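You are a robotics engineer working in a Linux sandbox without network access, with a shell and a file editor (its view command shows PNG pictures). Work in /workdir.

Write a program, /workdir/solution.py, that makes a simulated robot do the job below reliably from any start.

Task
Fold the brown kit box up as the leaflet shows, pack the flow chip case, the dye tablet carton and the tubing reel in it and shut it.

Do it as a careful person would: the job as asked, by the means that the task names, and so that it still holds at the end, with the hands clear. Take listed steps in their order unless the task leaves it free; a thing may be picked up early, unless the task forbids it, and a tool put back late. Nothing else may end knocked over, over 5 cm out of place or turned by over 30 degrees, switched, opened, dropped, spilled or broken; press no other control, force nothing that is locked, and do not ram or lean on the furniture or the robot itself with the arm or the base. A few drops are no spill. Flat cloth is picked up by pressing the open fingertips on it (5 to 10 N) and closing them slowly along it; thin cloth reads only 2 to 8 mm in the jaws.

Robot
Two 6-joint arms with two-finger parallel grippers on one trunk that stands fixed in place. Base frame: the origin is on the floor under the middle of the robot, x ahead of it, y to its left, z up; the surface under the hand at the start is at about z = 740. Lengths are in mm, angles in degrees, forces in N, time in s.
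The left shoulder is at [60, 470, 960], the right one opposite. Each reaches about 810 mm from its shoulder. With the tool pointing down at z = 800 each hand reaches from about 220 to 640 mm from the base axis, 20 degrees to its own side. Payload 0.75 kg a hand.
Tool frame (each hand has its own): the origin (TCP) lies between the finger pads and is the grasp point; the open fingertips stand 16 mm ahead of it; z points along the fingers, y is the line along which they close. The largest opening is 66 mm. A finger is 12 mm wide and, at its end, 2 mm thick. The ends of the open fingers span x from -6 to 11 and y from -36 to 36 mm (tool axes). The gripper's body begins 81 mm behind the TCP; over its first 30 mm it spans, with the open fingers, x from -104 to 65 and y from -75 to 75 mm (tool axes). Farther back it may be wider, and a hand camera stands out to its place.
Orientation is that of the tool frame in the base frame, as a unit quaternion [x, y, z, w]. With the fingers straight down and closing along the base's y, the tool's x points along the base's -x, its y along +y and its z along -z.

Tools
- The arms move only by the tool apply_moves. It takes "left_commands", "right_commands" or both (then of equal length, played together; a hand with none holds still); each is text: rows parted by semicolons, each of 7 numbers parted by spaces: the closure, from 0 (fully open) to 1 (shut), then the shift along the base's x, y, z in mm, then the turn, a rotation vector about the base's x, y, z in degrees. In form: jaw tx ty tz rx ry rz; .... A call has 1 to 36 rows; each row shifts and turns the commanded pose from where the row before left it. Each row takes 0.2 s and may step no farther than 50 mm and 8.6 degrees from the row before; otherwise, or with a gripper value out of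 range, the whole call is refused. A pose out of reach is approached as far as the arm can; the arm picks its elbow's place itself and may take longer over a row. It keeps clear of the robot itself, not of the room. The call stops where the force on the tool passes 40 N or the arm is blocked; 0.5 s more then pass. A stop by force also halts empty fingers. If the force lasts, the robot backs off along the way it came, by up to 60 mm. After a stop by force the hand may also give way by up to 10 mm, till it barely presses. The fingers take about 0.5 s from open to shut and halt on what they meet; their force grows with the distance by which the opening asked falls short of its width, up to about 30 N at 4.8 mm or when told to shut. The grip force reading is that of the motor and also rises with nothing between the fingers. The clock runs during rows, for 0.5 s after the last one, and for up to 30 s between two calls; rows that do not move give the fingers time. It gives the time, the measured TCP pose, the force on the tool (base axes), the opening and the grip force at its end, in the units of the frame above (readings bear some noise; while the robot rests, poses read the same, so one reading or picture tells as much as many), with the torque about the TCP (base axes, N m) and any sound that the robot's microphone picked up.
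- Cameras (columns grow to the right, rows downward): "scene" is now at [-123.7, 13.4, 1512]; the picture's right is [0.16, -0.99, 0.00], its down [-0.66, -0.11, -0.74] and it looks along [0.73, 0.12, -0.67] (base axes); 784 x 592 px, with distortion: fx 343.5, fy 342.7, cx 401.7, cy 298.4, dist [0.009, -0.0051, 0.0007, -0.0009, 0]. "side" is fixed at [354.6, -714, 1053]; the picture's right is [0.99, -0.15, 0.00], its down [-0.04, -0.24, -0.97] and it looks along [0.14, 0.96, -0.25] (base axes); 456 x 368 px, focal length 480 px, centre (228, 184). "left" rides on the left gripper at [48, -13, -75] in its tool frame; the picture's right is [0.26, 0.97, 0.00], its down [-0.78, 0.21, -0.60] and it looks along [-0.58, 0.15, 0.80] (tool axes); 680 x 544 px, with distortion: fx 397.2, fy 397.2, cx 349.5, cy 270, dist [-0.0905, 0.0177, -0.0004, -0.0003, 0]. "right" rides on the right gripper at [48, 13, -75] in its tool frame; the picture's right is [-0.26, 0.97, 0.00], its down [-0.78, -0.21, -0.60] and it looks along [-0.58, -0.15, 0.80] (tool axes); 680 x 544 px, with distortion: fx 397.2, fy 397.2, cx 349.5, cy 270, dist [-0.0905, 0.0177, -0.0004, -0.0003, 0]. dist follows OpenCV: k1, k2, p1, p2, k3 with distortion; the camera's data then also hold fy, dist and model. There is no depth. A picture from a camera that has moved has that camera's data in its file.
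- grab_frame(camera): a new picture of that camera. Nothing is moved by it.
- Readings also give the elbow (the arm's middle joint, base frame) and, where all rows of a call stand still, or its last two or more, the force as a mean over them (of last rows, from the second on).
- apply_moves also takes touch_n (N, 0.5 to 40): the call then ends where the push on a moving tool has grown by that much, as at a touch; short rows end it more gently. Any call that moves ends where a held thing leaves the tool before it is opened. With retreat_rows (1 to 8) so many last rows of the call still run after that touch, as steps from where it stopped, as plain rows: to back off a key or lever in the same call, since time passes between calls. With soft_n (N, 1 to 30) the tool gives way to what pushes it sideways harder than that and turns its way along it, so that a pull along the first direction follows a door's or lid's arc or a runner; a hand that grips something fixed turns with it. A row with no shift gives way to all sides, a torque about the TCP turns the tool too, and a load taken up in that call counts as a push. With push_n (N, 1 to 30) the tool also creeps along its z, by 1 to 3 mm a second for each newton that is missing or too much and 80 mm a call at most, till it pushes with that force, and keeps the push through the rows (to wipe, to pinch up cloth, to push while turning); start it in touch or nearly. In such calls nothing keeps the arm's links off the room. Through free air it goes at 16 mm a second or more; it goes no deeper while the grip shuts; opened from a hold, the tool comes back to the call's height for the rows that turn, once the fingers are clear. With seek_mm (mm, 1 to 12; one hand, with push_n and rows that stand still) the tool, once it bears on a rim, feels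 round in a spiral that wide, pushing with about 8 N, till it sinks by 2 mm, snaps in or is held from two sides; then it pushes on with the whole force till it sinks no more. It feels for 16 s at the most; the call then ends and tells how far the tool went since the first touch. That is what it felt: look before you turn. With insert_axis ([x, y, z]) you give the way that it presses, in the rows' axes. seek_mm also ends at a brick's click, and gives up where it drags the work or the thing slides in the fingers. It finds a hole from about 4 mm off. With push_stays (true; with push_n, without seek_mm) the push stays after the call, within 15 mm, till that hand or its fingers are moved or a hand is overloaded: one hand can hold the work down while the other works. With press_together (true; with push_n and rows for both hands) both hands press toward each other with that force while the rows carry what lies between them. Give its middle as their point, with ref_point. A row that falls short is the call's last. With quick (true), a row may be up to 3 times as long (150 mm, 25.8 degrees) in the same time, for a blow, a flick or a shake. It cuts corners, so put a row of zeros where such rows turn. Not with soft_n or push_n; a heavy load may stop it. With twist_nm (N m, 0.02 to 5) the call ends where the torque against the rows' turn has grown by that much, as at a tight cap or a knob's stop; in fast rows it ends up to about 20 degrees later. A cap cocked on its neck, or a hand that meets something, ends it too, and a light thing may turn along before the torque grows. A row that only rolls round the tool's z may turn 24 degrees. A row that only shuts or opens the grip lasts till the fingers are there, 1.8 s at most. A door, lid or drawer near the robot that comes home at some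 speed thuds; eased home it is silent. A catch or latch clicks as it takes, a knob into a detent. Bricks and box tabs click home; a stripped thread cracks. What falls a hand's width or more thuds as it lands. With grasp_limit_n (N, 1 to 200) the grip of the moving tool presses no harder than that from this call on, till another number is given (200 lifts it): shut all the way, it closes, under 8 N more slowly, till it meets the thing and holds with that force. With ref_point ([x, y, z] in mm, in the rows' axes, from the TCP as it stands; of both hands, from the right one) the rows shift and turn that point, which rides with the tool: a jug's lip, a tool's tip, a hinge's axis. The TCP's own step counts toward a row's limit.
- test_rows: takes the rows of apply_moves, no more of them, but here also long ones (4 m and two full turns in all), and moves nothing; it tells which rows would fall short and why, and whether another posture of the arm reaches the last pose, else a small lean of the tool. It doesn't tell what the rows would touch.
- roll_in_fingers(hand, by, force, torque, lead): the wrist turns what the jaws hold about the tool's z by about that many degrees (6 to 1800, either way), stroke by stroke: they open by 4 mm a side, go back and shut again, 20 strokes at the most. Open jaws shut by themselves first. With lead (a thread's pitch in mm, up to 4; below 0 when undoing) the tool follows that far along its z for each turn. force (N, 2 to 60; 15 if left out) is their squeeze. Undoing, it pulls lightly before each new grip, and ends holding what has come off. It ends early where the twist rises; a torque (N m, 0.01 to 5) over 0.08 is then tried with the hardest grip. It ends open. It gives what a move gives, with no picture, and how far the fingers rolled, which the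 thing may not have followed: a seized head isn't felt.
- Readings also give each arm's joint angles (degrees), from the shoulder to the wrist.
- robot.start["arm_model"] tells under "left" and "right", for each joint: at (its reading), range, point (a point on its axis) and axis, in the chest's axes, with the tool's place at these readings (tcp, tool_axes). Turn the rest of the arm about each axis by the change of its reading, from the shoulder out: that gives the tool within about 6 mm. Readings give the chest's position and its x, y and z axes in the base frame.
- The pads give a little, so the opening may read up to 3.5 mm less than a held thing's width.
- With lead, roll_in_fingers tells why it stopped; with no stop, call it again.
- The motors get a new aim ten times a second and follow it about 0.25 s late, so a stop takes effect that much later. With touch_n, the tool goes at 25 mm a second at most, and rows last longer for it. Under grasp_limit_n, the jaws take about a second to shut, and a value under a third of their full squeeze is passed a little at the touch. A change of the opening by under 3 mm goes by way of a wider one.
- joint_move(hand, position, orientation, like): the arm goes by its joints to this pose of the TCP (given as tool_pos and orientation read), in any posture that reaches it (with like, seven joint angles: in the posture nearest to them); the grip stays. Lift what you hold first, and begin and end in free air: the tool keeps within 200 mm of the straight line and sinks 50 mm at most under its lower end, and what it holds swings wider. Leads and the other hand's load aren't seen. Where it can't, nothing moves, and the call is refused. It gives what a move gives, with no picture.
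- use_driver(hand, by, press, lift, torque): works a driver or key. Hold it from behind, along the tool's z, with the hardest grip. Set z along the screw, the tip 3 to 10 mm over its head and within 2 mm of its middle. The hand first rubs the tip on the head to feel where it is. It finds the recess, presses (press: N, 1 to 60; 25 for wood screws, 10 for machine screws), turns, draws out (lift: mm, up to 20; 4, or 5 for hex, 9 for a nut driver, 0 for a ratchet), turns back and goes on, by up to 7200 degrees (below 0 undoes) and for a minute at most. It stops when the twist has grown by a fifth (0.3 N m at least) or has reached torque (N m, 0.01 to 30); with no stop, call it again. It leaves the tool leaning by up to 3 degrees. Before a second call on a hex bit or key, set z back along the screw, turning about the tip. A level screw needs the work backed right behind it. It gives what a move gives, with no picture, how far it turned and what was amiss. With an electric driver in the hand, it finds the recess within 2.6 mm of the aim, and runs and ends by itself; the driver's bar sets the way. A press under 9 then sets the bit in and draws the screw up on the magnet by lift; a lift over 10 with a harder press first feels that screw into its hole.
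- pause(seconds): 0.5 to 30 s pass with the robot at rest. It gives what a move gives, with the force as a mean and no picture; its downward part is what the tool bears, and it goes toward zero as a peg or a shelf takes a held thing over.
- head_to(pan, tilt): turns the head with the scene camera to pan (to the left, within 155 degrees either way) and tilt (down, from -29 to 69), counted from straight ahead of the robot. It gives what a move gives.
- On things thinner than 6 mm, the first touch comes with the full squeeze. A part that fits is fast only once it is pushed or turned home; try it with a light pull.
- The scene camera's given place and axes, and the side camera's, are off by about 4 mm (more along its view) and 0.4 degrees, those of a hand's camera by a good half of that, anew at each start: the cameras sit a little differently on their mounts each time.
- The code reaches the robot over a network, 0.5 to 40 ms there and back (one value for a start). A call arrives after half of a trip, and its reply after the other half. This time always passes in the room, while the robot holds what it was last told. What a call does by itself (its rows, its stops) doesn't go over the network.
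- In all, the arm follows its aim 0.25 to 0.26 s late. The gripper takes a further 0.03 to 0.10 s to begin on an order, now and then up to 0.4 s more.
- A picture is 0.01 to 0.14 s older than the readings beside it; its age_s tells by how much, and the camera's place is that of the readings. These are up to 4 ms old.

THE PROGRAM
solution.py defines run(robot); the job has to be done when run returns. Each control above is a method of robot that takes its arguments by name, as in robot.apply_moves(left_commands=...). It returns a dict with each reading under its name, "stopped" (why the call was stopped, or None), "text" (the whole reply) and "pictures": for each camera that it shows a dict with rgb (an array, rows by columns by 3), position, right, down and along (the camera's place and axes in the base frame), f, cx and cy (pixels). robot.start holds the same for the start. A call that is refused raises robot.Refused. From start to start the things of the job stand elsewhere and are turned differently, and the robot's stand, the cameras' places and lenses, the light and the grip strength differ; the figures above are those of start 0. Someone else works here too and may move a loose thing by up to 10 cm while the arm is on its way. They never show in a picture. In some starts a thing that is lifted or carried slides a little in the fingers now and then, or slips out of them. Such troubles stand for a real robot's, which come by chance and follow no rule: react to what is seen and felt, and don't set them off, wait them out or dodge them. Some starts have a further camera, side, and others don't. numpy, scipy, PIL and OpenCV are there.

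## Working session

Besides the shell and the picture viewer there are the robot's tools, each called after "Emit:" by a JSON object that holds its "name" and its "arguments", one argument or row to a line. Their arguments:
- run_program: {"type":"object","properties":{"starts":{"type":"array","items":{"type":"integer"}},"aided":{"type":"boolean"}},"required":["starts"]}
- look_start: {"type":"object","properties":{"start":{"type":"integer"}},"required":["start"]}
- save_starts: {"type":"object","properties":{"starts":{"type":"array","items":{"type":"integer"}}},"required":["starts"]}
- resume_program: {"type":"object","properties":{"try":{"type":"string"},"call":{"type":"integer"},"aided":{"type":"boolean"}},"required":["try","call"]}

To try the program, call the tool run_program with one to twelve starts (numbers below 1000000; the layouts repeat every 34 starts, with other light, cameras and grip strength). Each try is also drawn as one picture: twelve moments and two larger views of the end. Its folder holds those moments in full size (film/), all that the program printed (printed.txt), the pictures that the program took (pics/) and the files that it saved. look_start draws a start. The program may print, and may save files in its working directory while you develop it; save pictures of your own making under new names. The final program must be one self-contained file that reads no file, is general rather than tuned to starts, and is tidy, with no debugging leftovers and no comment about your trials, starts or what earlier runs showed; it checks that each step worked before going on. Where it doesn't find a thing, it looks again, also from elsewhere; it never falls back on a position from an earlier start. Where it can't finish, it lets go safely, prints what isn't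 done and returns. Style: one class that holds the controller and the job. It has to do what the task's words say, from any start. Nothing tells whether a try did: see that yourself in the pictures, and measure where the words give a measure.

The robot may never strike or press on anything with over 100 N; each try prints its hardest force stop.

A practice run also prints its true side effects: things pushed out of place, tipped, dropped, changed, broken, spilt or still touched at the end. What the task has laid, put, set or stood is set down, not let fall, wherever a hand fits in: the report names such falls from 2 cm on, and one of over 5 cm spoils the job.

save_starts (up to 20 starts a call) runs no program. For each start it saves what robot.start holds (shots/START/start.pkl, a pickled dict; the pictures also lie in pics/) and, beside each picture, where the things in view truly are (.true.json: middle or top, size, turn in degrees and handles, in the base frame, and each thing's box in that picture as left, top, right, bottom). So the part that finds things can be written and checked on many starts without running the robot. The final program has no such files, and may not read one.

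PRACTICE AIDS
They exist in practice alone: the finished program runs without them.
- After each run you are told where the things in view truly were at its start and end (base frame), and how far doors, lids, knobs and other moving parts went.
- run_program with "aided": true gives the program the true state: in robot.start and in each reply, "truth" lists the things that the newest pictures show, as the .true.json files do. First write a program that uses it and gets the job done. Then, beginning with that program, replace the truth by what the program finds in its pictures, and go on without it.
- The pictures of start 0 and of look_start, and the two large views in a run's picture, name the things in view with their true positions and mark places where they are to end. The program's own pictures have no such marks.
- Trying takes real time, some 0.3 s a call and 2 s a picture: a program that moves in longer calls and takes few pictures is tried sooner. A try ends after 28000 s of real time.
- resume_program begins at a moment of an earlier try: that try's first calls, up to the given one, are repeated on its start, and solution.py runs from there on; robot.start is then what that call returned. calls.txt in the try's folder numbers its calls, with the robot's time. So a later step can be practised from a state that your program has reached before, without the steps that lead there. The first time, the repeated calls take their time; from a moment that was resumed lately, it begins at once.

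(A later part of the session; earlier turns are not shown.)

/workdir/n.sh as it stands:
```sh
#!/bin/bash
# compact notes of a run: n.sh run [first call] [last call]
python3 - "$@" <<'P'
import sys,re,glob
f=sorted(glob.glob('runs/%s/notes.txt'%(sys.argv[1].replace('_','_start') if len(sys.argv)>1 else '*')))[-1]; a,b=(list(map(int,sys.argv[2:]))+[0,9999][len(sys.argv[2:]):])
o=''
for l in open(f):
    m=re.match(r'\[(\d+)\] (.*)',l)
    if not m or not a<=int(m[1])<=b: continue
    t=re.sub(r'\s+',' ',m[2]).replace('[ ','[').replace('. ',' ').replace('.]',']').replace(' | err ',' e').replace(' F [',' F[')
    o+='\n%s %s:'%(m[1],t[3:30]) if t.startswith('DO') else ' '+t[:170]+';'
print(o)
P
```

```bash
cd /workdir
for r in 7 13 19; do ./n.sh 048_$r | grep -E "slide_box|cock|start_side|raise_front|roll_over|fold_side" | sed -E 's/stop stopped[^;]*;//g; s/SETBACK a move[^;]*;/FORCE;/; s/ (dye|flo|tub)=\[[^]]*\]//g' | sed -E '/roll_over/!s/ e\[[^;]*;/;/g; s/ plan//'; echo; done
```

```text
70 slide_box: slide right 0.01 [1 0 -150 0 0 0]; => box=[392 -59 742 -4 0];
82 cock_lid 70: left 0.09 [-1 0 20 0 45]; slipped 15.00; pried box=[392 -59 741 -4 0] flap=1 lid=7; peak flap=3 lid=70; => box=[392 -59 742 -4 0] flap=1 lid=34;
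124 start_side side+: right 0.09 [-1 -30 15 -36]; forked back=-3 box=[385 -53 776 -6 15] lid=17 side+=72; => box=[384 -58 742 -7 0] lid=23 side+=35;
146 cock_lid 70: left 0.03 [-1 0 20 0 45]; pried back=0 box=[384 -58 741 -7 0]; peak box=[383 -59 741 -8 0] flap=18 lid=77; => box=[383 -57 742 -8 0] lid=28;
173 start_side side-: shift 1.10 [28 0 0] 0.10; slide right 0.07 [1 0 -150 0 0 0]; => box=[406 -58 742 -7 0] lid=33; right 0.16 [-1 -1 15 -3]; forked back=2 bear+=1 bear-=1 box=[411 -54 768 -6 13] lid=11 side-=79; => box=[410 -57 742 -6 0] lid=16 side-=39;
204 fold_side side+ 146: right 0.27 [-1 -3 1 -36 45]; peak back=0 bear+=-11 box=[410 -58 741 -7 0] fear+=-11 side+=140; => box=[410 -58 742 -7 0] fear+=-1 side+=83;
243 fold_side side- 146: left 0.29 [-1 -25 0 -31 34]; peak bear+=-1 bear-=-12 box=[410 -58 741 -7 0] fear-=-12 side-=140; => bear-=-1 box=[411 -57 742 -7 0] fear-=-1 lid=17 side-=83;
354 raise_front: right 0.08 [1 0 20 0 42]; slipped 15.00; slipped 15.00; pried box=[415 -28 741 3 0] inner=1 side-=83; up fear+=90 front=90 inner=6 top=8; => box=[415 -28 742 3 0] fear+=88 front=44 inner=1 top=2;
403 roll_over: right 0.72 [1 -20 22 -11]; 100 box=[415 -29 741 3 0] fear+=98 fear-=98 front=91 inner=34 top=56 e[-0 -1.8 3 ] F[-4 -4 16] o 31;  squeezed box=[416 -29 741 3 0] fear+=90 fear-=90 front=89 inner=110 side+=87 side-=87 e[1.4 3.7 4 ] F[-1 0 2] o 18; out box=[416 -28 741 3 0] front=90 inner=120 e[2.6 -5.3 -0.3] F[0 -1 1] o 12; in back=2 box=[416 -28 743 3 1] inner=118 top=61 e[3 7.3 8 ] F[-5 -2 7] o 13; out back=0 box=[416 -28 741 4 0] inner=120 top=56 e[3.2 -5.1 -1.3] F[-1 -2 3] o 12; in back=2 box=[416 -28 744 4 2] inner=118 side+=88 side-=88 top=61 e[3.8 7.6 8 ] F[-3 -3 7] o 12; out back=0 box=[416 -28 741 4 0] inner=120 top=56 e[3.4 -5 -1.7] F[0 -2 0] o 12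; in back=2 box=[416 -27 744 3 2] inner=118 top=61 e[3.2 8.3 8.1] F[-4 -2 5] o 12; out back=0 box=[416 -27 741 3 0] inner=120 top=56 e[3 -4.5 -1.9] F[0 0 1] o 12; in back=2 box=[415 -27 743 3 1] inner=118 top=61 e[2.2 8.7 7.3] F[-3 -2 6] o 12; => back=0 box=[415 -27 741 3 0] fear+=87 fear-=87 front=52 inner=71 side+=83 side-=84 top=34;
460 roll_over: right 0.72 [-1 -2 21 -7]; 100 fear+=117 fear-=115 front=83 inner=42 side+=88 side-=88 top=62 e[0.3 8 14.1] F[-12 -2 28] o 29; FORCE; the commanded pose is no; => box=[415 -10 742 3 0] fear-=89 front=52 inner=34 side+=83 side-=84 top=46;
489 roll_over: right 0.71 [-1 -19 20 -7]; 100 box=[415 -11 741 3 0] fear+=94 fear-=91 front=81 inner=50 side+=85 top=55 e[1.4 -1.8 1.1] F[-1 -2 7] o 31; squeezed fear+=90 fear-=90 front=89 inner=92 side+=88 side-=88 top=77 e[3.8 2.7 6.2] F[3 2 0] o 15; out front=90 inner=112 top=64 e[4 -5.8 3.3] F[0 -4 4] o 12; heard: click, click; in box=[415 -11 742 3 1] inner=100 top=81 e[3.8 7 9.4] F[-2 -4 6] o 13; => box=[415 -11 742 3 0] top=79;

52 slide_box: slide left 0.13 [1 0 -150 0 0 0]; => box=[391 81 742 169 0];
64 slide_box: slide left 0.03 [1 0 -150 0 0 0]; => box=[383 62 742 176 0];
75 cock_lid 70: right 0.08 [1 0 20 0 45]; slipped 15.00; pried box=[381 63 741 177 0] flap=1 lid=7; peak box=[381 63 741 178 0] flap=3 lid=70; => box=[381 63 742 178 0] flap=1 lid=34;
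118 start_side side+: left 0.21 [1 -52 15 -19]; forked box=[385 56 775 176 15] lid=16 side+=82;  => box=[393 60 743 175 0] lid=21 side+=40;
141 cock_lid 70: right 0.12 [1 0 20 0 45]; pried box=[393 60 741 175 0]; peak flap=14 lid=73; => box=[393 59 742 175 0] lid=31;
170 start_side side-: left 0.21 [1 52 15 41]; forked back=-3 box=[371 57 768 -179 11] lid=14 side-=1; => box=[370 60 742 -179 0] lid=19;
191 start_side side-: left 0.04 [1 30 15 36]; forked box=[367 58 758 -178 6] lid=10 side-=82; => box=[368 59 742 -179 0] lid=14 side-=40;
211 fold_side side+ 146: right 0.88 [-1 25 0 7 37]; peak back=0 bear+=-13 box=[367 59 741 -178 0] fear+=-13 side+=141; => bear+=-1 box=[366 59 742 -178 0] fear+=-1 side+=83;
248 fold_side side- 146: left 0.20 [1 9 14 40 37]; peak bear-=-9 box=[367 60 741 -178 0] fear-=-9 lid=15 side-=139; => fear-=-1 side-=82;
352 raise_front: left 0.12 [-1 0 20 0 42]; slipped 15.00; slipped 20.00; pried front=1 inner=1; up box=[369 65 741 -179 0] fear-=90 front=90 inner=6 top=7; => box=[369 64 741 -179 0] fear-=89 front=44 inner=1 top=1;
404 roll_over: left 0.73 [-1 0 20 0]; 100 fear+=104 fear-=104 front=92 inner=14 side+=83 top=61 e[-1.4 -2.2 5.7] F[3 -6 19] o 30; FORCE; the commanded pose is now; => box=[369 62 741 -179 0] fear+=89 fear-=89 front=51 inner=12 lid=16 top=31;
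436 roll_over: left 0.71 [-1 -4 20 -9]; 100 fear+=98 fear-=98 front=91 inner=27 side+=85 side-=85 top=66 e[0 -0.5 1.5] F[2 0 10] o 31; squeezed box=[369 63 741 -179 0] fear+=90 fear-=90 front=89 inner=63 side+=90 side-=90 top=97 e[-2 5.7 3.4] F[-3 5 -1] o 22; out inner=107 side+=88 side-=88 top=69 e[-2.5 -5.7 1.4] F[1 -1 1] o 12; heard: click, click; in box=[369 63 742 -179 1] front=90 inner=101 top=79 e[-2.5 6.5 6.7] F[2 -3 6] o 13; => box=[369 63 741 -179 0] front=90 inner=100;

53 slide_box: slide left 0.13 [1 0 -150 0 0 0]; => box=[376 71 742 -180 0];
64 cock_lid 70: right 0.10 [1 0 20 0 45]; slipped 10.00; pried box=[377 71 741 -180 0] flap=1 lid=7; peak box=[377 70 741 -180 0] flap=3 lid=70; => box=[377 71 742 -180 0] flap=1 lid=34;
107 start_side side+: left 0.37 [1 -52 15 -20]; forked back=-1 box=[380 64 778 179 16] lid=17 side+=80; => box=[380 69 743 179 0] lid=22 side+=40;
127 cock_lid 70: right 0.06 [1 0 20 0 45]; pried back=0 box=[380 69 741 179 0]; peak flap=17 lid=77; => box=[379 64 742 -180 0] lid=33;
156 start_side side-: left 0.14 [1 33 15 35]; forked back=-2 box=[373 59 773 -179 14] lid=16 side-=74; => box=[373 63 742 -178 0] lid=21 side-=36;
178 fold_side side+ 146: right 0.78 [1 13 0 26 45]; peak back=0 bear+=-14 box=[373 63 741 -178 0] fear+=-14 side+=141; => bear+=-1 fear+=-1 side+=84;
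215 fold_side side- 146: left 0.20 [-1 25 8 30 47]; peak bear-=-9 fear-=-9 side-=139; => fear-=-1 side-=82;
317 raise_front: left 0.11 [-1 0 20 0 42]; slipped 5.00; pried inner=1 top=1; up box=[375 67 741 -178 0] fear-=90 front=90 inner=6 top=7; => box=[375 68 741 -178 0] fear-=88 front=43 inner=1 top=1;
358 roll_over: left 0.72 [-1 0 20 0]; 100 box=[376 69 741 -178 0] fear+=110 fear-=106 front=92 inner=14 side+=83 top=60 e[-0.9 -1.5 6.1] F[5 -11 23] o 30; FORCE; the commanded pose is now; => box=[377 67 742 -179 0] fear+=89 fear-=88 front=52 inner=2 lid=24 top=32;
390 roll_over: left 0.74 [-1 0 20 0]; 100 box=[377 67 741 -179 0] fear+=95 fear-=95 front=89 inner=11 lid=18 side+=89 side-=89 top=87 e[0.8 -2.6 -0.7] F[2 -1 9] o 31; squeezed fear+=90 fear-=90 inner=62 side+=90 side-=90 top=97 e[-1.7 6.5 5.1] F[-2 5 -1] o 21; out inner=67 top=93 e[-1.8 -1.8 3 ] F[0 0 4] o 19; in fear+=92 fear-=92 front=91 inner=74 side+=89 side-=89 top=87 e[-2 14 10.2] F[2 3 10] o 25; out fear+=90 fear-=90 inner=108 top=69 e[-2.4 -5 2.8] F[2 -2 6] o 12; heard: click, click; in box=[378 67 741 -179 0] inner=101 top=80 e[-2.7 7.3 6.6] F[1 -1 7] o 14; => box=[377 67 742 -179 0] front=90 inner=99 lid=21;
```

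```bash
cd /workdir && ls && wc -l dev/*.py
```

```text
a1.py
a2.py
a3.py
a4.py
a5.py
a6.py
a7.py
a8.py
build.py
cmap.py
dev
dry.py
e10.py
e11.py
e12.py
e13.py
e14.py
e15.py
e16.py
e17.py
e18.py
e19.py
e20.py
e21.py
e22.py
e3.py
e4.py
e5.py
e6.py
e7.py
e8.py
e9.py
ed.py
exp1.py
exp2.py
fit.pkl
geo.py
half.py
last.sh
lg.py
lib.py
mont.py
n.sh
old
ov.py
p.py
p2.py
pics
plot.py
pos.py
prof.py
runs
shots
solution.py
start0
t1.py
t10.py
t11.py
t12.py
t2.py
t3.py
t4.py
t5.py
t6.py
t7.py
t8.py
t9.py
  172 dev/ctl.py
  108 dev/dbg.py
  288 dev/job.py
  390 dev/kin.py
  229 dev/main.py
  208 dev/plan.py
   21 dev/util.py
  204 dev/vis.py
 1620 total
```

```bash
cd /workdir && cat dev/kin.py dev/ctl.py
```

```text
import contextlib
import functools
import itertools
import math
import pickle
import re
import time
from collections import namedtuple

import cv2
import numpy as np
from scipy.optimize import least_squares
from scipy.spatial import KDTree
from scipy.spatial.transform import Rotation

HANDS = ("left", "right")
SIDE = {"left": 1.0, "right": -1.0}
OTHER = {"left": "right", "right": "left"}
EX, EY, EZ = np.eye(3)
SHOULDER = {"left": np.array([60.0, 470.0, 960.0]), "right": np.array([60.0, -470.0, 960.0])}
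UPPER_ARM = np.array([59.55, 0.0, 300.0])
FOREARM, WRIST_TO_TCP = 300.0, 199.8
TIP = np.array([3.0, 0.0, 16.0])
TIP_WIDTH, TIP_THICKNESS = 9.5, 2.0
JOINT_AXES = (EZ, EY, EY, EZ, EY, EZ)
LINK_MASSES = ((1, (20, 0, 200), 0.8), (2, (0, 0, 110), 0.32), (3, (0, 0, -50), 0.41), (5, (0, 0, 83), 0.71))
OPENING = 66.0
DOWN = np.diag([-1.0, 1.0, -1.0])
JOINT_RANGE = np.array([[-170, -100, 20, -170, -100, -171], [170, 68, 170, 170, 123, 171]])
# How far each motor lags, in degrees: against its way, that per N m of load, per N m of weight, and at all times.
LEAD = np.array([[0.28, 0.1, 0.1, 0.08, 0.1, 0.25], [0, 0.105, 0.11, 0, 0, 0],
                 [0, -0.16, -0.21, -1.0, -0.5, 0], [0.0] * 6])
LEAD_SPREAD = np.array([[0.1, 0.08, 0.08, 0.04, 0.04, 0.08], [1e-3, 0.025, 0.03, 1e-3, 1e-3, 1e-3],
                        [1e-3, 0.04, 0.06, 0.5, 0.5, 1e-3], [0.06, 0.15, 0.15, 0.06, 0.06, 0.06]])
STIFFNESS = np.array([1.7, 4.4, 3.6, 1.4, 1.4, 0.3])  # N m per degree
# Likely errors of the joints' readings, the arms' stands, the three cameras' mounts and the blank's place.
ERROR_SPREAD = np.array([3.0] * 12 + [3.0, 3.0, 0.7, 0.2, 0.2] * 2 + ([2.0] * 3 + [0.25] * 3) * 2
                        + [5.0] * 3 + [0.4] * 3 + [20.0, 20.0, 3.0, 5.0])

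# A waypoint: the point between the fingers' ends, the tool's axes, the opening, the force to exert and the
# angles that the creases under the hand then have.
Way = namedtuple("Way", "p R opening force folds", defaults=(OPENING, np.zeros(3), {}))
# A working hand's path, the values that it was made from, and the path by which the other hand takes hold first.
Plan = namedtuple("Plan", "cost hand path values hold", defaults=(None,) * 4)
EASY, HARDEST = 0.9, 3.0
NOWHERE = np.zeros((0, 3))
LEANS = [(-48, 0, 48), (-48, 0, 48), (-100, 0, 100)]
# The hand from that point: how the fingers widen, their length, and the boxes of rail, bracket, camera and wrist.
FLARE, FINGER = 0.4, 97.0
HAND = np.array([[(-33, -75, -130), (27, 75, -97)], [(-107, -25, -151), (-33, 25, -100)],
                 [(27, -36, -125), (74, 36, -78)], [(-38, -35, -250), (32, 35, -130)]], float)

TABLE_Z, CARD = 740.0, 3.0
CREASE = 160.0  # N mm that it takes to fold a long crease
SET = 0.57  # the share of a fold that stays when the card springs back
SIZES = {"flow chip case": np.array([84.0, 36, 18]), "dye tablet carton": np.array([66.0, 38, 19]),
         "tubing reel": np.array([50.0, 50, 19])}
HUES = {"flow chip case": 218, "dye tablet carton": 3, "tubing reel": 51}
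OUTLINE = [(0, -182.9), (27, -182.9), (29, -185.9), (60, -185.9), (62, -182.9), (76, -182.9), (78.9, -134),
           (84, -132.7), (120.7, -132.7), (130.8, -112.5), (130.8, -73), (132.7, -73), (132.7, 73), (130.8, 73),
           (130.8, 112.6), (120.7, 132.8), (84, 132.8), (78.3, 134.2), (92.9, 140.6), (106.4, 156.1),
           (120.2, 181.8), (120.2, 248.5), (78.9, 264.8), (79, 270.5), (72.8, 270.7), (60.6, 314.7), (0, 314.7)]
OUTLINE = np.array(OUTLINE + [(-u, v) for u, v in OUTLINE[-2:0:-1]], float)
LEAFLET_WIDTH, LEAFLET_HEIGHT, LEAFLET_LEAN = 420.0, 297.0, 0.26
SLOTS = {"tubing reel": (41, -15), "flow chip case": (-23, 26), "dye tablet carton": (-28, -23)}
WORK_ZONE = np.array([(-170, -235, 0), (170, -235, 0), (170, 300, 0), (110, 450, 0), (-110, 450, 0), (-170, 300, 0)])
CAMERAS = ("scene",) + HANDS
CELL = 4.0
TOP_VIEW = np.stack(np.meshgrid(np.arange(100, 1000, CELL), np.arange(-700, 700, CELL), TABLE_Z, indexing="ij"), -1)[:, :, 0]

# A panel of the blank: its parent, a point of its crease, the way it extends from there and its corners, all flat.
Panel = namedtuple("Panel", "parent crease outward corners")
PANELS = {
    "base": Panel(None, (0, 0), (0, 1), [(-81.5, -76.5), (81.5, -76.5), (81.5, 76.5), (-81.5, 76.5)]),
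    "front": Panel("base", (0, -76.5), (0, -1), [(83, -76.5), (-83, -76.5), (-83, -127.6), (83, -127.6)]),
    "top": Panel("front", (0, -127.6), (0, -1), [(79, -127.6), (-79, -127.6), (-79, -134.4), (79, -134.4)]),
    "inner": Panel("top", (0, -134.4), (0, -1), [(79, -134.4), (-79, -134.4), (-76, -182.9), (76, -182.9)]),
    "back": Panel("base", (0, 76.5), (0, 1), [(-83, 76.5), (83, 76.5), (83, 127.6), (-83, 127.6)]),
    "lid": Panel("back", (0, 127.6), (0, 1), [(-78, 127.6), (78, 127.6), (78, 270.5), (-78, 270.5)]),
    "flap": Panel("lid", (0, 270.5), (0, 1), [(-72.8, 270.5), (72.8, 270.5), (60.6, 314.7), (-60.6, 314.7)]),
}
PANELS.update({
    name + mark: Panel(parent.format(mark), (s * crease[0], crease[1]), (s * outward[0], outward[1]),
                       [(s * u, v) for u, v in corners[::s]])
    for name, parent, crease, outward, corners in (
        ("side", "base", (81.5, 0), (1, 0), [(81.5, 73), (81.5, -73), (132.7, -73), (132.7, 73)]),
        ("fear", "side{}", (107, -73.2), (0, -1),
         [(130.8, -73.2), (84, -73.2), (84, -132.7), (120.7, -132.7), (130.8, -112.5)]),
        ("bear", "side{}", (107, 73.2), (0, 1),
         [(84, 73.2), (130.8, 73.2), (130.8, 112.5), (120.7, 132.7), (84, 132.7)]),
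        ("wing", "lid", (77.1, 200), (1, 0),
         [(77.1, 265.5), (77.1, 133.7), (92.9, 140.6), (106.4, 156.1), (120.2, 181.8), (120.2, 248.5)]))
    for s, mark in ((1, "+"), (-1, "-"))})


FRONT_DONE = dict.fromkeys(("side+", "side-", "fear+", "fear-", "front", "top", "inner"), 90.0)


def unit(v):
    v = np.asarray(v, float)
    return v / math.sqrt(v @ v)


def turn(axis, degrees):
    return cv2.Rodrigues(unit(axis) * math.radians(degrees))[0]


def pose(R=np.eye(3), p=(0, 0, 0)):
    T = np.eye(4)
    T[:3, :3], T[:3, 3] = R, p
    return T


def inverse(T):
    return pose(T[:3, :3].T, -T[:3, :3].T @ T[:3, 3])


def carry(T, points):
    return np.asarray(points, float) @ T[:3, :3].T + T[:3, 3]


def rotvec(R):
    return Rotation.from_matrix(R).as_rotvec(degrees=True)


def from_rotvec(v):
    return cv2.Rodrigues(np.radians(np.asarray(v, float)))[0]


def arm_frames(hand, q):
    """Frames of the six joints and of the TCP at the joint angles q."""
    frames, T = [], pose(p=SHOULDER[hand])
    for axis, offset, angle in zip(JOINT_AXES, (0 * EZ, 0 * EZ, UPPER_ARM, FOREARM * EZ, 0 * EZ, 0 * EZ), q):
        T = T @ pose(turn(axis, angle), offset)
        frames.append(T)
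    return frames + [T @ pose(p=WRIST_TO_TCP * EZ)]


def arm_angles(hand, T, like=(0, 0, 0, 0, 90, 0)):
    """Joint angles that put the TCP at T, in the posture nearest to like; None beyond the reach."""
    w = T[:3, 3] - WRIST_TO_TCP * T[:3, 2] - SHOULDER[hand]
    upper, far = np.linalg.norm(UPPER_ARM), np.linalg.norm(w)
    c = (far ** 2 - upper ** 2 - FOREARM ** 2) / (2 * upper * FOREARM)
    if abs(c) > 1:
        return None
    bend, crook = math.acos(c), math.atan2(UPPER_ARM[0], UPPER_ARM[2])
    lean = math.atan2(math.hypot(w[0], w[1]), w[2]) - math.atan2(FOREARM * math.sin(bend), upper + FOREARM * c)
    q = np.degrees([math.atan2(w[1], w[0]), lean - crook, bend + crook])
    M = (turn(EZ, q[0]) @ turn(EY, q[1] + q[2])).T @ T[:3, :3]
    wrist = np.degrees([math.atan2(M[1, 2], M[0, 2]), math.acos(np.clip(M[2, 2], -1, 1)),
                        math.atan2(M[2, 1], -M[2, 0])])
    flipped = wrap(wrist * [1, -1, 1] + [180, 0, 180])
    return np.concatenate([q, min(wrist, flipped, key=lambda a: np.abs(a[:2] - like[3:5]) @ [1, 2])])


def joint_torques(q, force=np.zeros(3)):
    """The torques, in N m, that the arm's weight and that a force at the fingers' ends put on the joints."""
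    frames = np.array(arm_frames("left", q))
    axes = np.einsum("nij,nj->ni", frames[:6, :3, :3], JOINT_AXES)

    def of(link, point, load):
        return np.cross(axes, carry(frames[link], point) - frames[:6, :3, 3]) @ load * (np.arange(6) <= link) / 1000

    return sum(of(link, centre, -9.81 * mass * EZ) for link, centre, mass in LINK_MASSES), of(6, TIP, force)


def wrap(degrees):
    return (np.asarray(degrees, float) + 180) % 360 - 180


def facing(along, closing):
    """Tool axes with the fingers pointing along and closing along the other of two unit vectors at a right angle."""
    (a, b, c), (d, e, f) = closing, along
    return np.array([(b * f - c * e, a, d), (c * d - a * f, b, e), (a * e - b * d, c, f)])


def project(cam, points):
    """Pixels of points in a camera's picture."""
    P = carry(inverse(cam["T"]), points)
    depth = np.maximum(P[..., 2], 1e-3)
    x, y = np.clip(P[..., 0] / depth, -1.6, 1.6), np.clip(P[..., 1] / depth, -1.6, 1.6)
    k1, k2, p1, p2, _ = cam["dist"]
    r = x * x + y * y
    g = 1 + k1 * r + k2 * r * r
    u = x * g + 2 * p1 * x * y + p2 * (r + 2 * x * x)
    v = y * g + p1 * (r + 2 * y * y) + 2 * p2 * x * y
    return np.stack([cam["f"] * u + cam["cx"], cam["fy"] * v + cam["cy"]], -1)


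def on_level(cam, pixels, z):
    """Where the rays through these pixels meet the level plane at the height z."""
    K = np.array([[cam["f"], 0, cam["cx"]], [0, cam["fy"], cam["cy"]], [0, 0, 1]])
    xy = cv2.undistortPoints(np.asarray(pixels, float).reshape(-1, 1, 2), K, cam["dist"]).reshape(-1, 2)
    rays = np.column_stack([xy, np.ones(len(xy))]) @ cam["T"][:3, :3].T
    return cam["T"][:3, 3] + rays * ((z - cam["T"][2, 3]) / rays[:, 2:])


def nudged(T, x):
    """T shifted by x[:3] and turned by x[3:], both in its own axes."""
    return T @ pose(from_rotvec(x[3:6]), x[:3])


def difference(A, B):
    """The nudge that takes A to B."""
    D = inverse(A) @ B
    return np.concatenate([D[:3, 3], rotvec(D[:3, :3])])


def panel_frame(name, angles):
    """The frame that takes the flat blank's points on this panel to where they are in the folded box.

    The base lies on the table, or the lid does if the angles say that the box is tipped."""
    panel = PANELS[name]
    if panel.parent is None:
        return inverse(panel_frame("lid", {**angles, "tipped": 0})) if angles.get("tipped") else np.eye(4)
    return panel_frame(panel.parent, angles) @ creased(name, angles.get(name, 0.0))


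@functools.lru_cache(4000)
def creased(name, angle):
    panel = PANELS[name]
    pivot, R = np.array([*panel.crease, CARD / 2]), turn([panel.outward[1], -panel.outward[0], 0], angle)
    return pose(R, pivot - R @ pivot)


def hinge_frame(name, angles):
    """A frame on a panel's crease: x is where the unfolded panel points, y lies along the crease, z is the way it folds."""
    panel = PANELS[name]
    x = np.array([*panel.outward, 0.0])
    return panel_frame(panel.parent, angles) @ pose(np.column_stack([x, np.cross(EZ, x), EZ]), [*panel.crease, CARD / 2])


def spoke(angle):
    """The direction, in a hinge's frame, of a panel folded by this angle."""
    return np.array([math.cos(math.radians(angle)), 0.0, math.sin(math.radians(angle))])


def steps(first, last, most):
    """From first to last in equal steps of at most this size."""
    return np.linspace(first, last, max(math.ceil(np.abs(np.subtract(last, first)).max() / most), 1) + 1)


def rim(corners, spacing):
    """Points round a polygon."""
    corners = np.asarray(corners, float)
    return np.vstack([steps(a, b, spacing)[1:] for a, b in zip(corners, np.roll(corners, -1, 0))])


def shell(low, high, spacing):
    """Points on the faces of a box."""
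    grid = np.stack(np.meshgrid(*[steps(a, b, spacing) for a, b in zip(low, high)]), -1).reshape(-1, 3)
    return grid[(np.isclose(grid, low) | np.isclose(grid, high)).any(1)]


RIMS = {name: rim([(*corner, CARD / 2) for corner in panel.corners], 7) for name, panel in PANELS.items()}
PLATE = shell((110, -560, 770), (180, 560, 843), 25)
HAND_SHELL = np.vstack([shell(low, high, 40) for low, high in HAND])


def finger_corners(way, depths):
    """The corners of both fingers at these distances from their ends."""
    return np.array([(sx * min(TIP_WIDTH / 2 + FLARE * d, 30), sy * (way.opening / 2 + TIP_THICKNESS + FLARE * d), -d)
                     for d in depths for sx in (-1, 1) for sy in (-1, 1)]) @ way.R.T + way.p


def hand_points(way):
    return np.vstack([HAND_SHELL @ way.R.T + way.p, finger_corners(way, (0, 25, 50, 75))])


def clearance(way, points):
    """About how far the fingers and the rest of the hand are from the nearest of these points."""
    P = (points - way.p) @ way.R
    P = P[np.abs(P + [15, 0, 115]).max(1) < 170]
    x, y, d = np.abs(P[:, 0]), np.abs(P[:, 1]) - way.opening / 2, -P[:, 2]
    wide = (np.maximum(y - TIP_THICKNESS, x - TIP_WIDTH / 2) - FLARE * d) / math.hypot(1, FLARE)
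    fingers = np.maximum.reduce([wide, -y, x - 30, -d, d - FINGER])
    beyond = np.maximum(HAND[:, :1] - P, P - HAND[:, 1:])
    body = np.linalg.norm(np.maximum(beyond, 0), axis=2) + np.minimum(beyond.max(2), 0)
    return fingers.min(initial=99), body.min(initial=99)


def short(value, wanted):
    """A penalty that is 0 from the wanted margin on, and 1 where none is left."""
    return np.sum(np.maximum(1 - np.divide(value, wanted), 0) ** 2)


def between(a, b, t):
    return Way(a.p + t * (b.p - a.p), from_rotvec(t * rotvec(b.R @ a.R.T)) @ a.R,
               a.opening + t * (b.opening - a.opening), a.force + t * (b.force - a.force))


def drawn(way, by, opening):
    """The waypoint drawn back along the fingers."""
    return Way(way.p - by * way.R[:, 2], way.R, opening, folds=way.folds)


def raised(way, by):
    return shifted(way, by * EZ)


@functools.lru_cache(600)
def folded_rims(angles, folds):
    """Points on the edges of the panels named in folds and on those of the others, in the box's axes."""
    folds = dict(folds)
    rims = {name: carry(panel_frame(name, {**dict(angles), **folds}), RIMS[name]) for name in PANELS}
    return tuple(np.vstack([np.zeros((0, 3))] + [rims[name] for name in PANELS if (name in folds) == touched])
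                 for touched in (True, False))


def jaws(H, point, face, lean, flip, opening, finger=0, force=(0, 0, 0), folds=None):
    """A waypoint in a hinge's frame, with the fingers' faces parallel to a panel that is folded by the angle face.

    The hand leans along the crease. At point ends the finger behind the fold (-1), the one ahead (1) or their middle."""
    up, ahead, tipped = spoke(face), spoke(face + 90), spoke(lean)
    R = facing(-tipped[0] * up - tipped[2] * EY, flip * ahead)
    p = point - finger * ahead * opening / 2 + up * abs(tipped[2]) * TIP_WIDTH / 2
    return Way(carry(H, p), H[:3, :3] @ R, opening, H[:3, :3] @ force, folds or {})


def lowest(way):
    """The height at which the fingers end."""
    return finger_corners(way, [0])[:, 2].min()


def placed(T, path):
    """A path that is given in the frame T, in the base frame."""
    return [way._replace(p=carry(T, way.p), R=T[:3, :3] @ way.R, force=T[:3, :3] @ way.force) for way in path]


def shifted(way, by):
    return Way(way.p + by, way.R, way.opening, folds=way.folds)


def flat(x, y, z, yaw):
    return pose(turn(EZ, yaw), (x, y, z))


def heading(T):
    return math.degrees(math.atan2(T[1, 0], T[0, 0]))


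def slack(path):
    return [way._replace(force=np.zeros(3)) for way in path]


def leaning(flip, lean_x, lean_y, twist):
    """Tool axes that point down but for a lean about the base's x and y."""
    return from_rotvec([lean_x, lean_y, 0]) @ turn(EZ, twist + 90 * flip) @ DOWN


def climb(score, x, sizes, rounds):
    """The nearby values with the best score, found in steps of these sizes that are halved from round to round."""
    x, best = np.array(x, float), score(x)
    for k in range(rounds):
        for _ in range(12):
            before = best
            for step in np.vstack([np.diag(sizes), -np.diag(sizes)]) / 2 ** k:
                if (value := score(x + step)) > best:
                    x, best = x + step, value
            if best == before:
                break
    return x, best


def best_place(likeness, outline, yaws):
    """The frame in which a flat shape covers the most likeness in a top view, and the mean that it covers."""
    found = []
    for yaw in yaws:
        corners = outline @ turn(EZ, yaw)[:2, :2].T / CELL + 85
        stencil = cv2.fillPoly(np.zeros((171, 171), np.float32), [np.int32(16 * corners[:, ::-1])], 1, shift=4)
        cover = cv2.filter2D(likeness.astype(np.float32), -1, stencil / stencil.sum(), borderType=cv2.BORDER_CONSTANT)
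        found.append((flat(*TOP_VIEW.reshape(-1, 3)[cover.argmax()], yaw), cover.max()))
    return max(found, key=lambda place: place[1])


def within(polygon, points):
    """How far inside a polygon on the table these points are; less than 0 outside it."""
    corners = np.ascontiguousarray(polygon[:, :2], np.float32)
    return np.array([cv2.pointPolygonTest(corners, (float(x), float(y)), True) for x, y, *_ in points])


def footprint(box):
    return carry(box, np.pad(OUTLINE, ((0, 0), (0, 1))))


def corners_of(name):
    """The corners of a thing that is to be packed, from its middle."""
    half = SIZES[name] / 2
    plan = [spoke(a)[::2] for a in range(0, 360, 20)] if half[0] == half[1] else [(1, 1), (1, -1), (-1, -1), (-1, 1)]
    return np.array([(x, y, z) for x, y in plan for z in (-1, 1)]) * half


class KitPacker:
    """Controller of the two arms, and the job."""

    def __init__(self, robot):
        self.robot = robot
        self.reply = robot.start
        self.offset = {h: np.zeros(6) for h in HANDS}
        self.stand = {h: np.eye(4) for h in HANDS}
        self.mount = {h: np.zeros(6) for h in HANDS + ("scene",)}
        self.lead = {h: LEAD.copy() for h in HANDS}
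        self.lags = {h: [] for h in HANDS}
        self.command, self.aim, self.posture, self.way, self.trim = {}, {}, {}, {}, {}
        for hand in HANDS:
            self.take_over(hand, self.reply[hand + "_opening"])
        self.box, self.angles = np.eye(4), dict.fromkeys(PANELS, 0.0)
        self.things, self.packed, self.table, self.leaflet = {}, set(), NOWHERE, NOWHERE
        self.rng, self.clicks, self.grey = np.random.default_rng(0), 0, {}

    # ------------------------------------------------------------------ arms

    def read_pose(self, hand):
        return pose(Rotation.from_quat(self.reply[hand + "_orientation"]).as_matrix(), self.reply[hand + "_tool_pos"])

    def read_angles(self, hand):
        s = -SIDE[hand]
        told = np.delete(self.reply[hand + "_joint angles"], 2) * [s, 1, 1, s, 1, s]
        finer = arm_angles(hand, self.read_pose(hand), told)
        return finer if finer is not None and np.abs(finer - told).max() < 2 else told

    def tip(self, hand, q=None):
        """The calibrated frame midway between the ends of the fingers."""
        q = self.read_angles(hand) if q is None else q
        return self.stand[hand] @ arm_frames(hand, q + self.offset[hand])[-1] @ pose(p=TIP)

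    def take_over(self, hand, opening):
        """Go on from where the hand is."""
        T = self.tip(hand)
        self.command[hand], self.posture[hand] = self.read_pose(hand), self.read_angles(hand)
        self.aim[hand] = Way(T[:3, 3], T[:3, :3], opening)
        self.way[hand], self.trim[hand] = np.zeros(6), np.zeros(6)

    def solve(self, hand, way, like=None):
        """Motor angles for a waypoint, or None."""
        like = (0, 0, 0, 0, 90, 0) if like is None else like + self.offset[hand]
        q = arm_angles(hand, inverse(self.stand[hand]) @ pose(way.R, way.p - way.R @ TIP), like)
        if q is None:
            return None
        q = q - self.offset[hand]
        return q if np.all(q > JOINT_RANGE[0]) and np.all(q < JOINT_RANGE[1]) else None

    def rows(self, paths, pace):
        """Cut the hands' paths into rows of at most pace mm that are played together."""
        rows = {h: [] for h in paths}
        for k in range(max(map(len, paths.values()))):
            ends, count = {}, 1
            for hand, path in paths.items():
                whole = [self.aim[hand]] + list(path)
                ends[hand] = a, b = [whole[min(i, len(path))] for i in (k, k + 1)]
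                count = max(count, np.linalg.norm(b.p - a.p) / pace, abs(b.opening - a.opening) / (1.5 * pace),
                            np.linalg.norm(rotvec(b.R @ a.R.T)) / min(7.0, 1 + pace / 2),
                            np.linalg.norm(b.force - a.force) / 6)
            for hand in paths:
                rows[hand] += [between(*ends[hand], t) for t in steps(0, 1, 1.001 / count)[1:]]
        return rows

    def plan(self, paths, pace=30):
        """The commanded poses for these paths, or None if the arms cannot follow them.

        Each motor is aimed beyond its goal by what friction, the arm's weight and the force asked take up."""
        plans = {}
        for hand, rows in self.rows(paths, pace).items():
            q, sense, plans[hand] = self.posture[hand], self.way[hand], []
            for way in rows:
                goal = self.solve(hand, way, q)
                if goal is None or np.abs(goal - q).max() > 25:
                    return None
                goal = goal + self.trim[hand]
                q, sense = goal, np.clip(sense + (goal - q) / 0.05, -1, 1)
                weight, push = joint_torques(q, way.force)
                causes = [0.85 * sense, 0.85 * sense * np.abs(weight - push), weight, np.ones(6)]
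                lead = (self.lead[hand] * causes).sum(0) + push / STIFFNESS
                plans[hand].append((arm_frames(hand, q + lead)[-1], way, q, sense))
        return plans

    def spell(self, hand, plan):
        """The text of a plan's rows, which count as commanded from now on."""
        lines = []
        for T, self.aim[hand], self.posture[hand], self.way[hand] in plan:
            before = self.command[hand]
            shift, spin = T[:3, 3] - before[:3, 3], rotvec(T[:3, :3] @ before[:3, :3].T)
            shift *= 49.9 / max(np.linalg.norm(shift), 49.9)
            spin *= 8.5 / max(np.linalg.norm(spin), 8.5)
            row = np.round([1 - np.clip(self.aim[hand].opening / OPENING, 0, 1), *shift, *spin], 3)
            lines.append(" ".join(f"{v:.3f}" for v in row))
            self.command[hand] = pose(from_rotvec(row[4:]) @ before[:3, :3], before[:3, 3] + row[1:4])
        return "; ".join(lines)

    def move(self, paths, pace=30, **options):
        """Lead the hands through their waypoints. Card that slides out between the fingers does not end the move."""
        plans = self.plan(paths, pace)
        if plans is None:
            raise RuntimeError(f"no reach to {[np.round(path[-1].p).tolist() for path in paths.values()]}")
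        while any(plans.values()):
            self.reply = self.robot.apply_moves(**{h + "_commands": self.spell(h, plans[h][:36]) for h in plans}, **options)
            self.clicks += self.reply.get("heard", "").count("click")
            done, stopped = 36, self.reply["stopped"] or "out of reach" * ("out of reach" in self.reply["text"])
            if "held thing" in stopped:
                self.note('stop', stopped[:30])
                for hand in HANDS:
                    self.anchor(hand)
                count = max(map(len, plans.values()))
                done = min(int((re.findall(r"row (\d+)", stopped) or [36])[0]), count - 1)
                plans = {h: plans.get(h) or self.plan({h: [self.aim[h]]})[h] * count for h in HANDS}
            elif stopped:
                for hand in HANDS:
                    self.take_over(hand, self.aim[hand].opening)
                raise RuntimeError("a move ended early: " + stopped)
            plans = {h: plan[done:] for h, plan in plans.items()}

    def learn_lag(self, hand):
        """Refit the lead to what the motors, at rest in free air, have lagged behind their commands."""
        q, before = self.read_angles(hand), self.lead[hand].copy()
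        weight = joint_torques(q)[0]
        causes = [self.way[hand], self.way[hand] * np.abs(weight), weight, np.ones(6)]
        self.lags[hand].append(causes + [arm_angles(hand, self.command[hand], q) - q])
        seen = np.array(self.lags[hand][-40:])
        for i in range(6):
            A, prior = seen[:, :4, i], np.diag((0.2 / LEAD_SPREAD[:, i]) ** 2)
            self.lead[hand][:, i] = np.linalg.solve(A.T @ A + prior, A.T @ seen[:, 4, i] + prior @ LEAD[:, i])
        self.lead[hand][:2] = np.maximum(self.lead[hand][:2], 0)
        change = ((before - self.lead[hand]) * causes).sum(0)
        self.trim[hand], self.posture[hand] = self.trim[hand] + change, self.posture[hand] + change

    def miss(self, hand):
        return self.tip(hand)[:3, 3] - self.aim[hand].p

    def correct(self, hand, gain, most):
        """Trim the later commands, by so many degrees at most, against what the motors now lack."""
        lack = self.solve(hand, self.aim[hand], self.posture[hand]) - self.read_angles(hand)
        self.trim[hand] = np.clip(self.trim[hand] + gain * lack, -most, most)

    def reach(self, hand, path, near=1.0):
        """Move through free air, slow down and come to rest this near to the goal."""
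        self.trim[hand] = np.zeros(6)
        rows = [self.aim[hand]] + self.rows({hand: path}, 40)[hand]
        self.move({hand: rows[1:-1] + [between(*rows[-2:], t) for t in (0.5, 0.8, 0.95, 1)]}, 45)
        self.learn_lag(hand)
        for _ in range(3):
            if np.linalg.norm(self.miss(hand)) > near:
                self.correct(hand, 0.8, 1.5)
                self.move({hand: rows[-1:]})

    def follow(self, hand, path, pace, most=0.8):
        """Go from waypoint to waypoint, making up for what the card holds the hand back."""
        for way in path:
            self.move({hand: [way]}, pace)
            self.correct(hand, 0.5, most)

    @staticmethod
    def park_pose(hand):
        """Out of the way, with the hand's camera looking at the middle of the table."""
        return Way(np.array([340.0, SIDE[hand] * 350, 980]), turn(EZ, -105 * SIDE[hand]) @ DOWN)

    def anchor(self, hand, q=None):
        """Command the arm to these joint angles, or to those that it has, so that later rows count from a known pose."""
        q = self.read_angles(hand) if q is None else q
        T, s = arm_frames(hand, q + self.lead[hand][2] * joint_torques(q)[0] + self.lead[hand][3])[-1], -SIDE[hand]
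        self.reply = self.robot.joint_move(hand=hand, position=T[:3, 3].tolist(), like=np.insert(q * [s, 1, 1, s, 1, s], 2, 0).tolist(),
                                           orientation=Rotation.from_matrix(T[:3, :3]).as_quat().tolist())
        self.command[hand], self.way[hand] = T, np.zeros(6)
```

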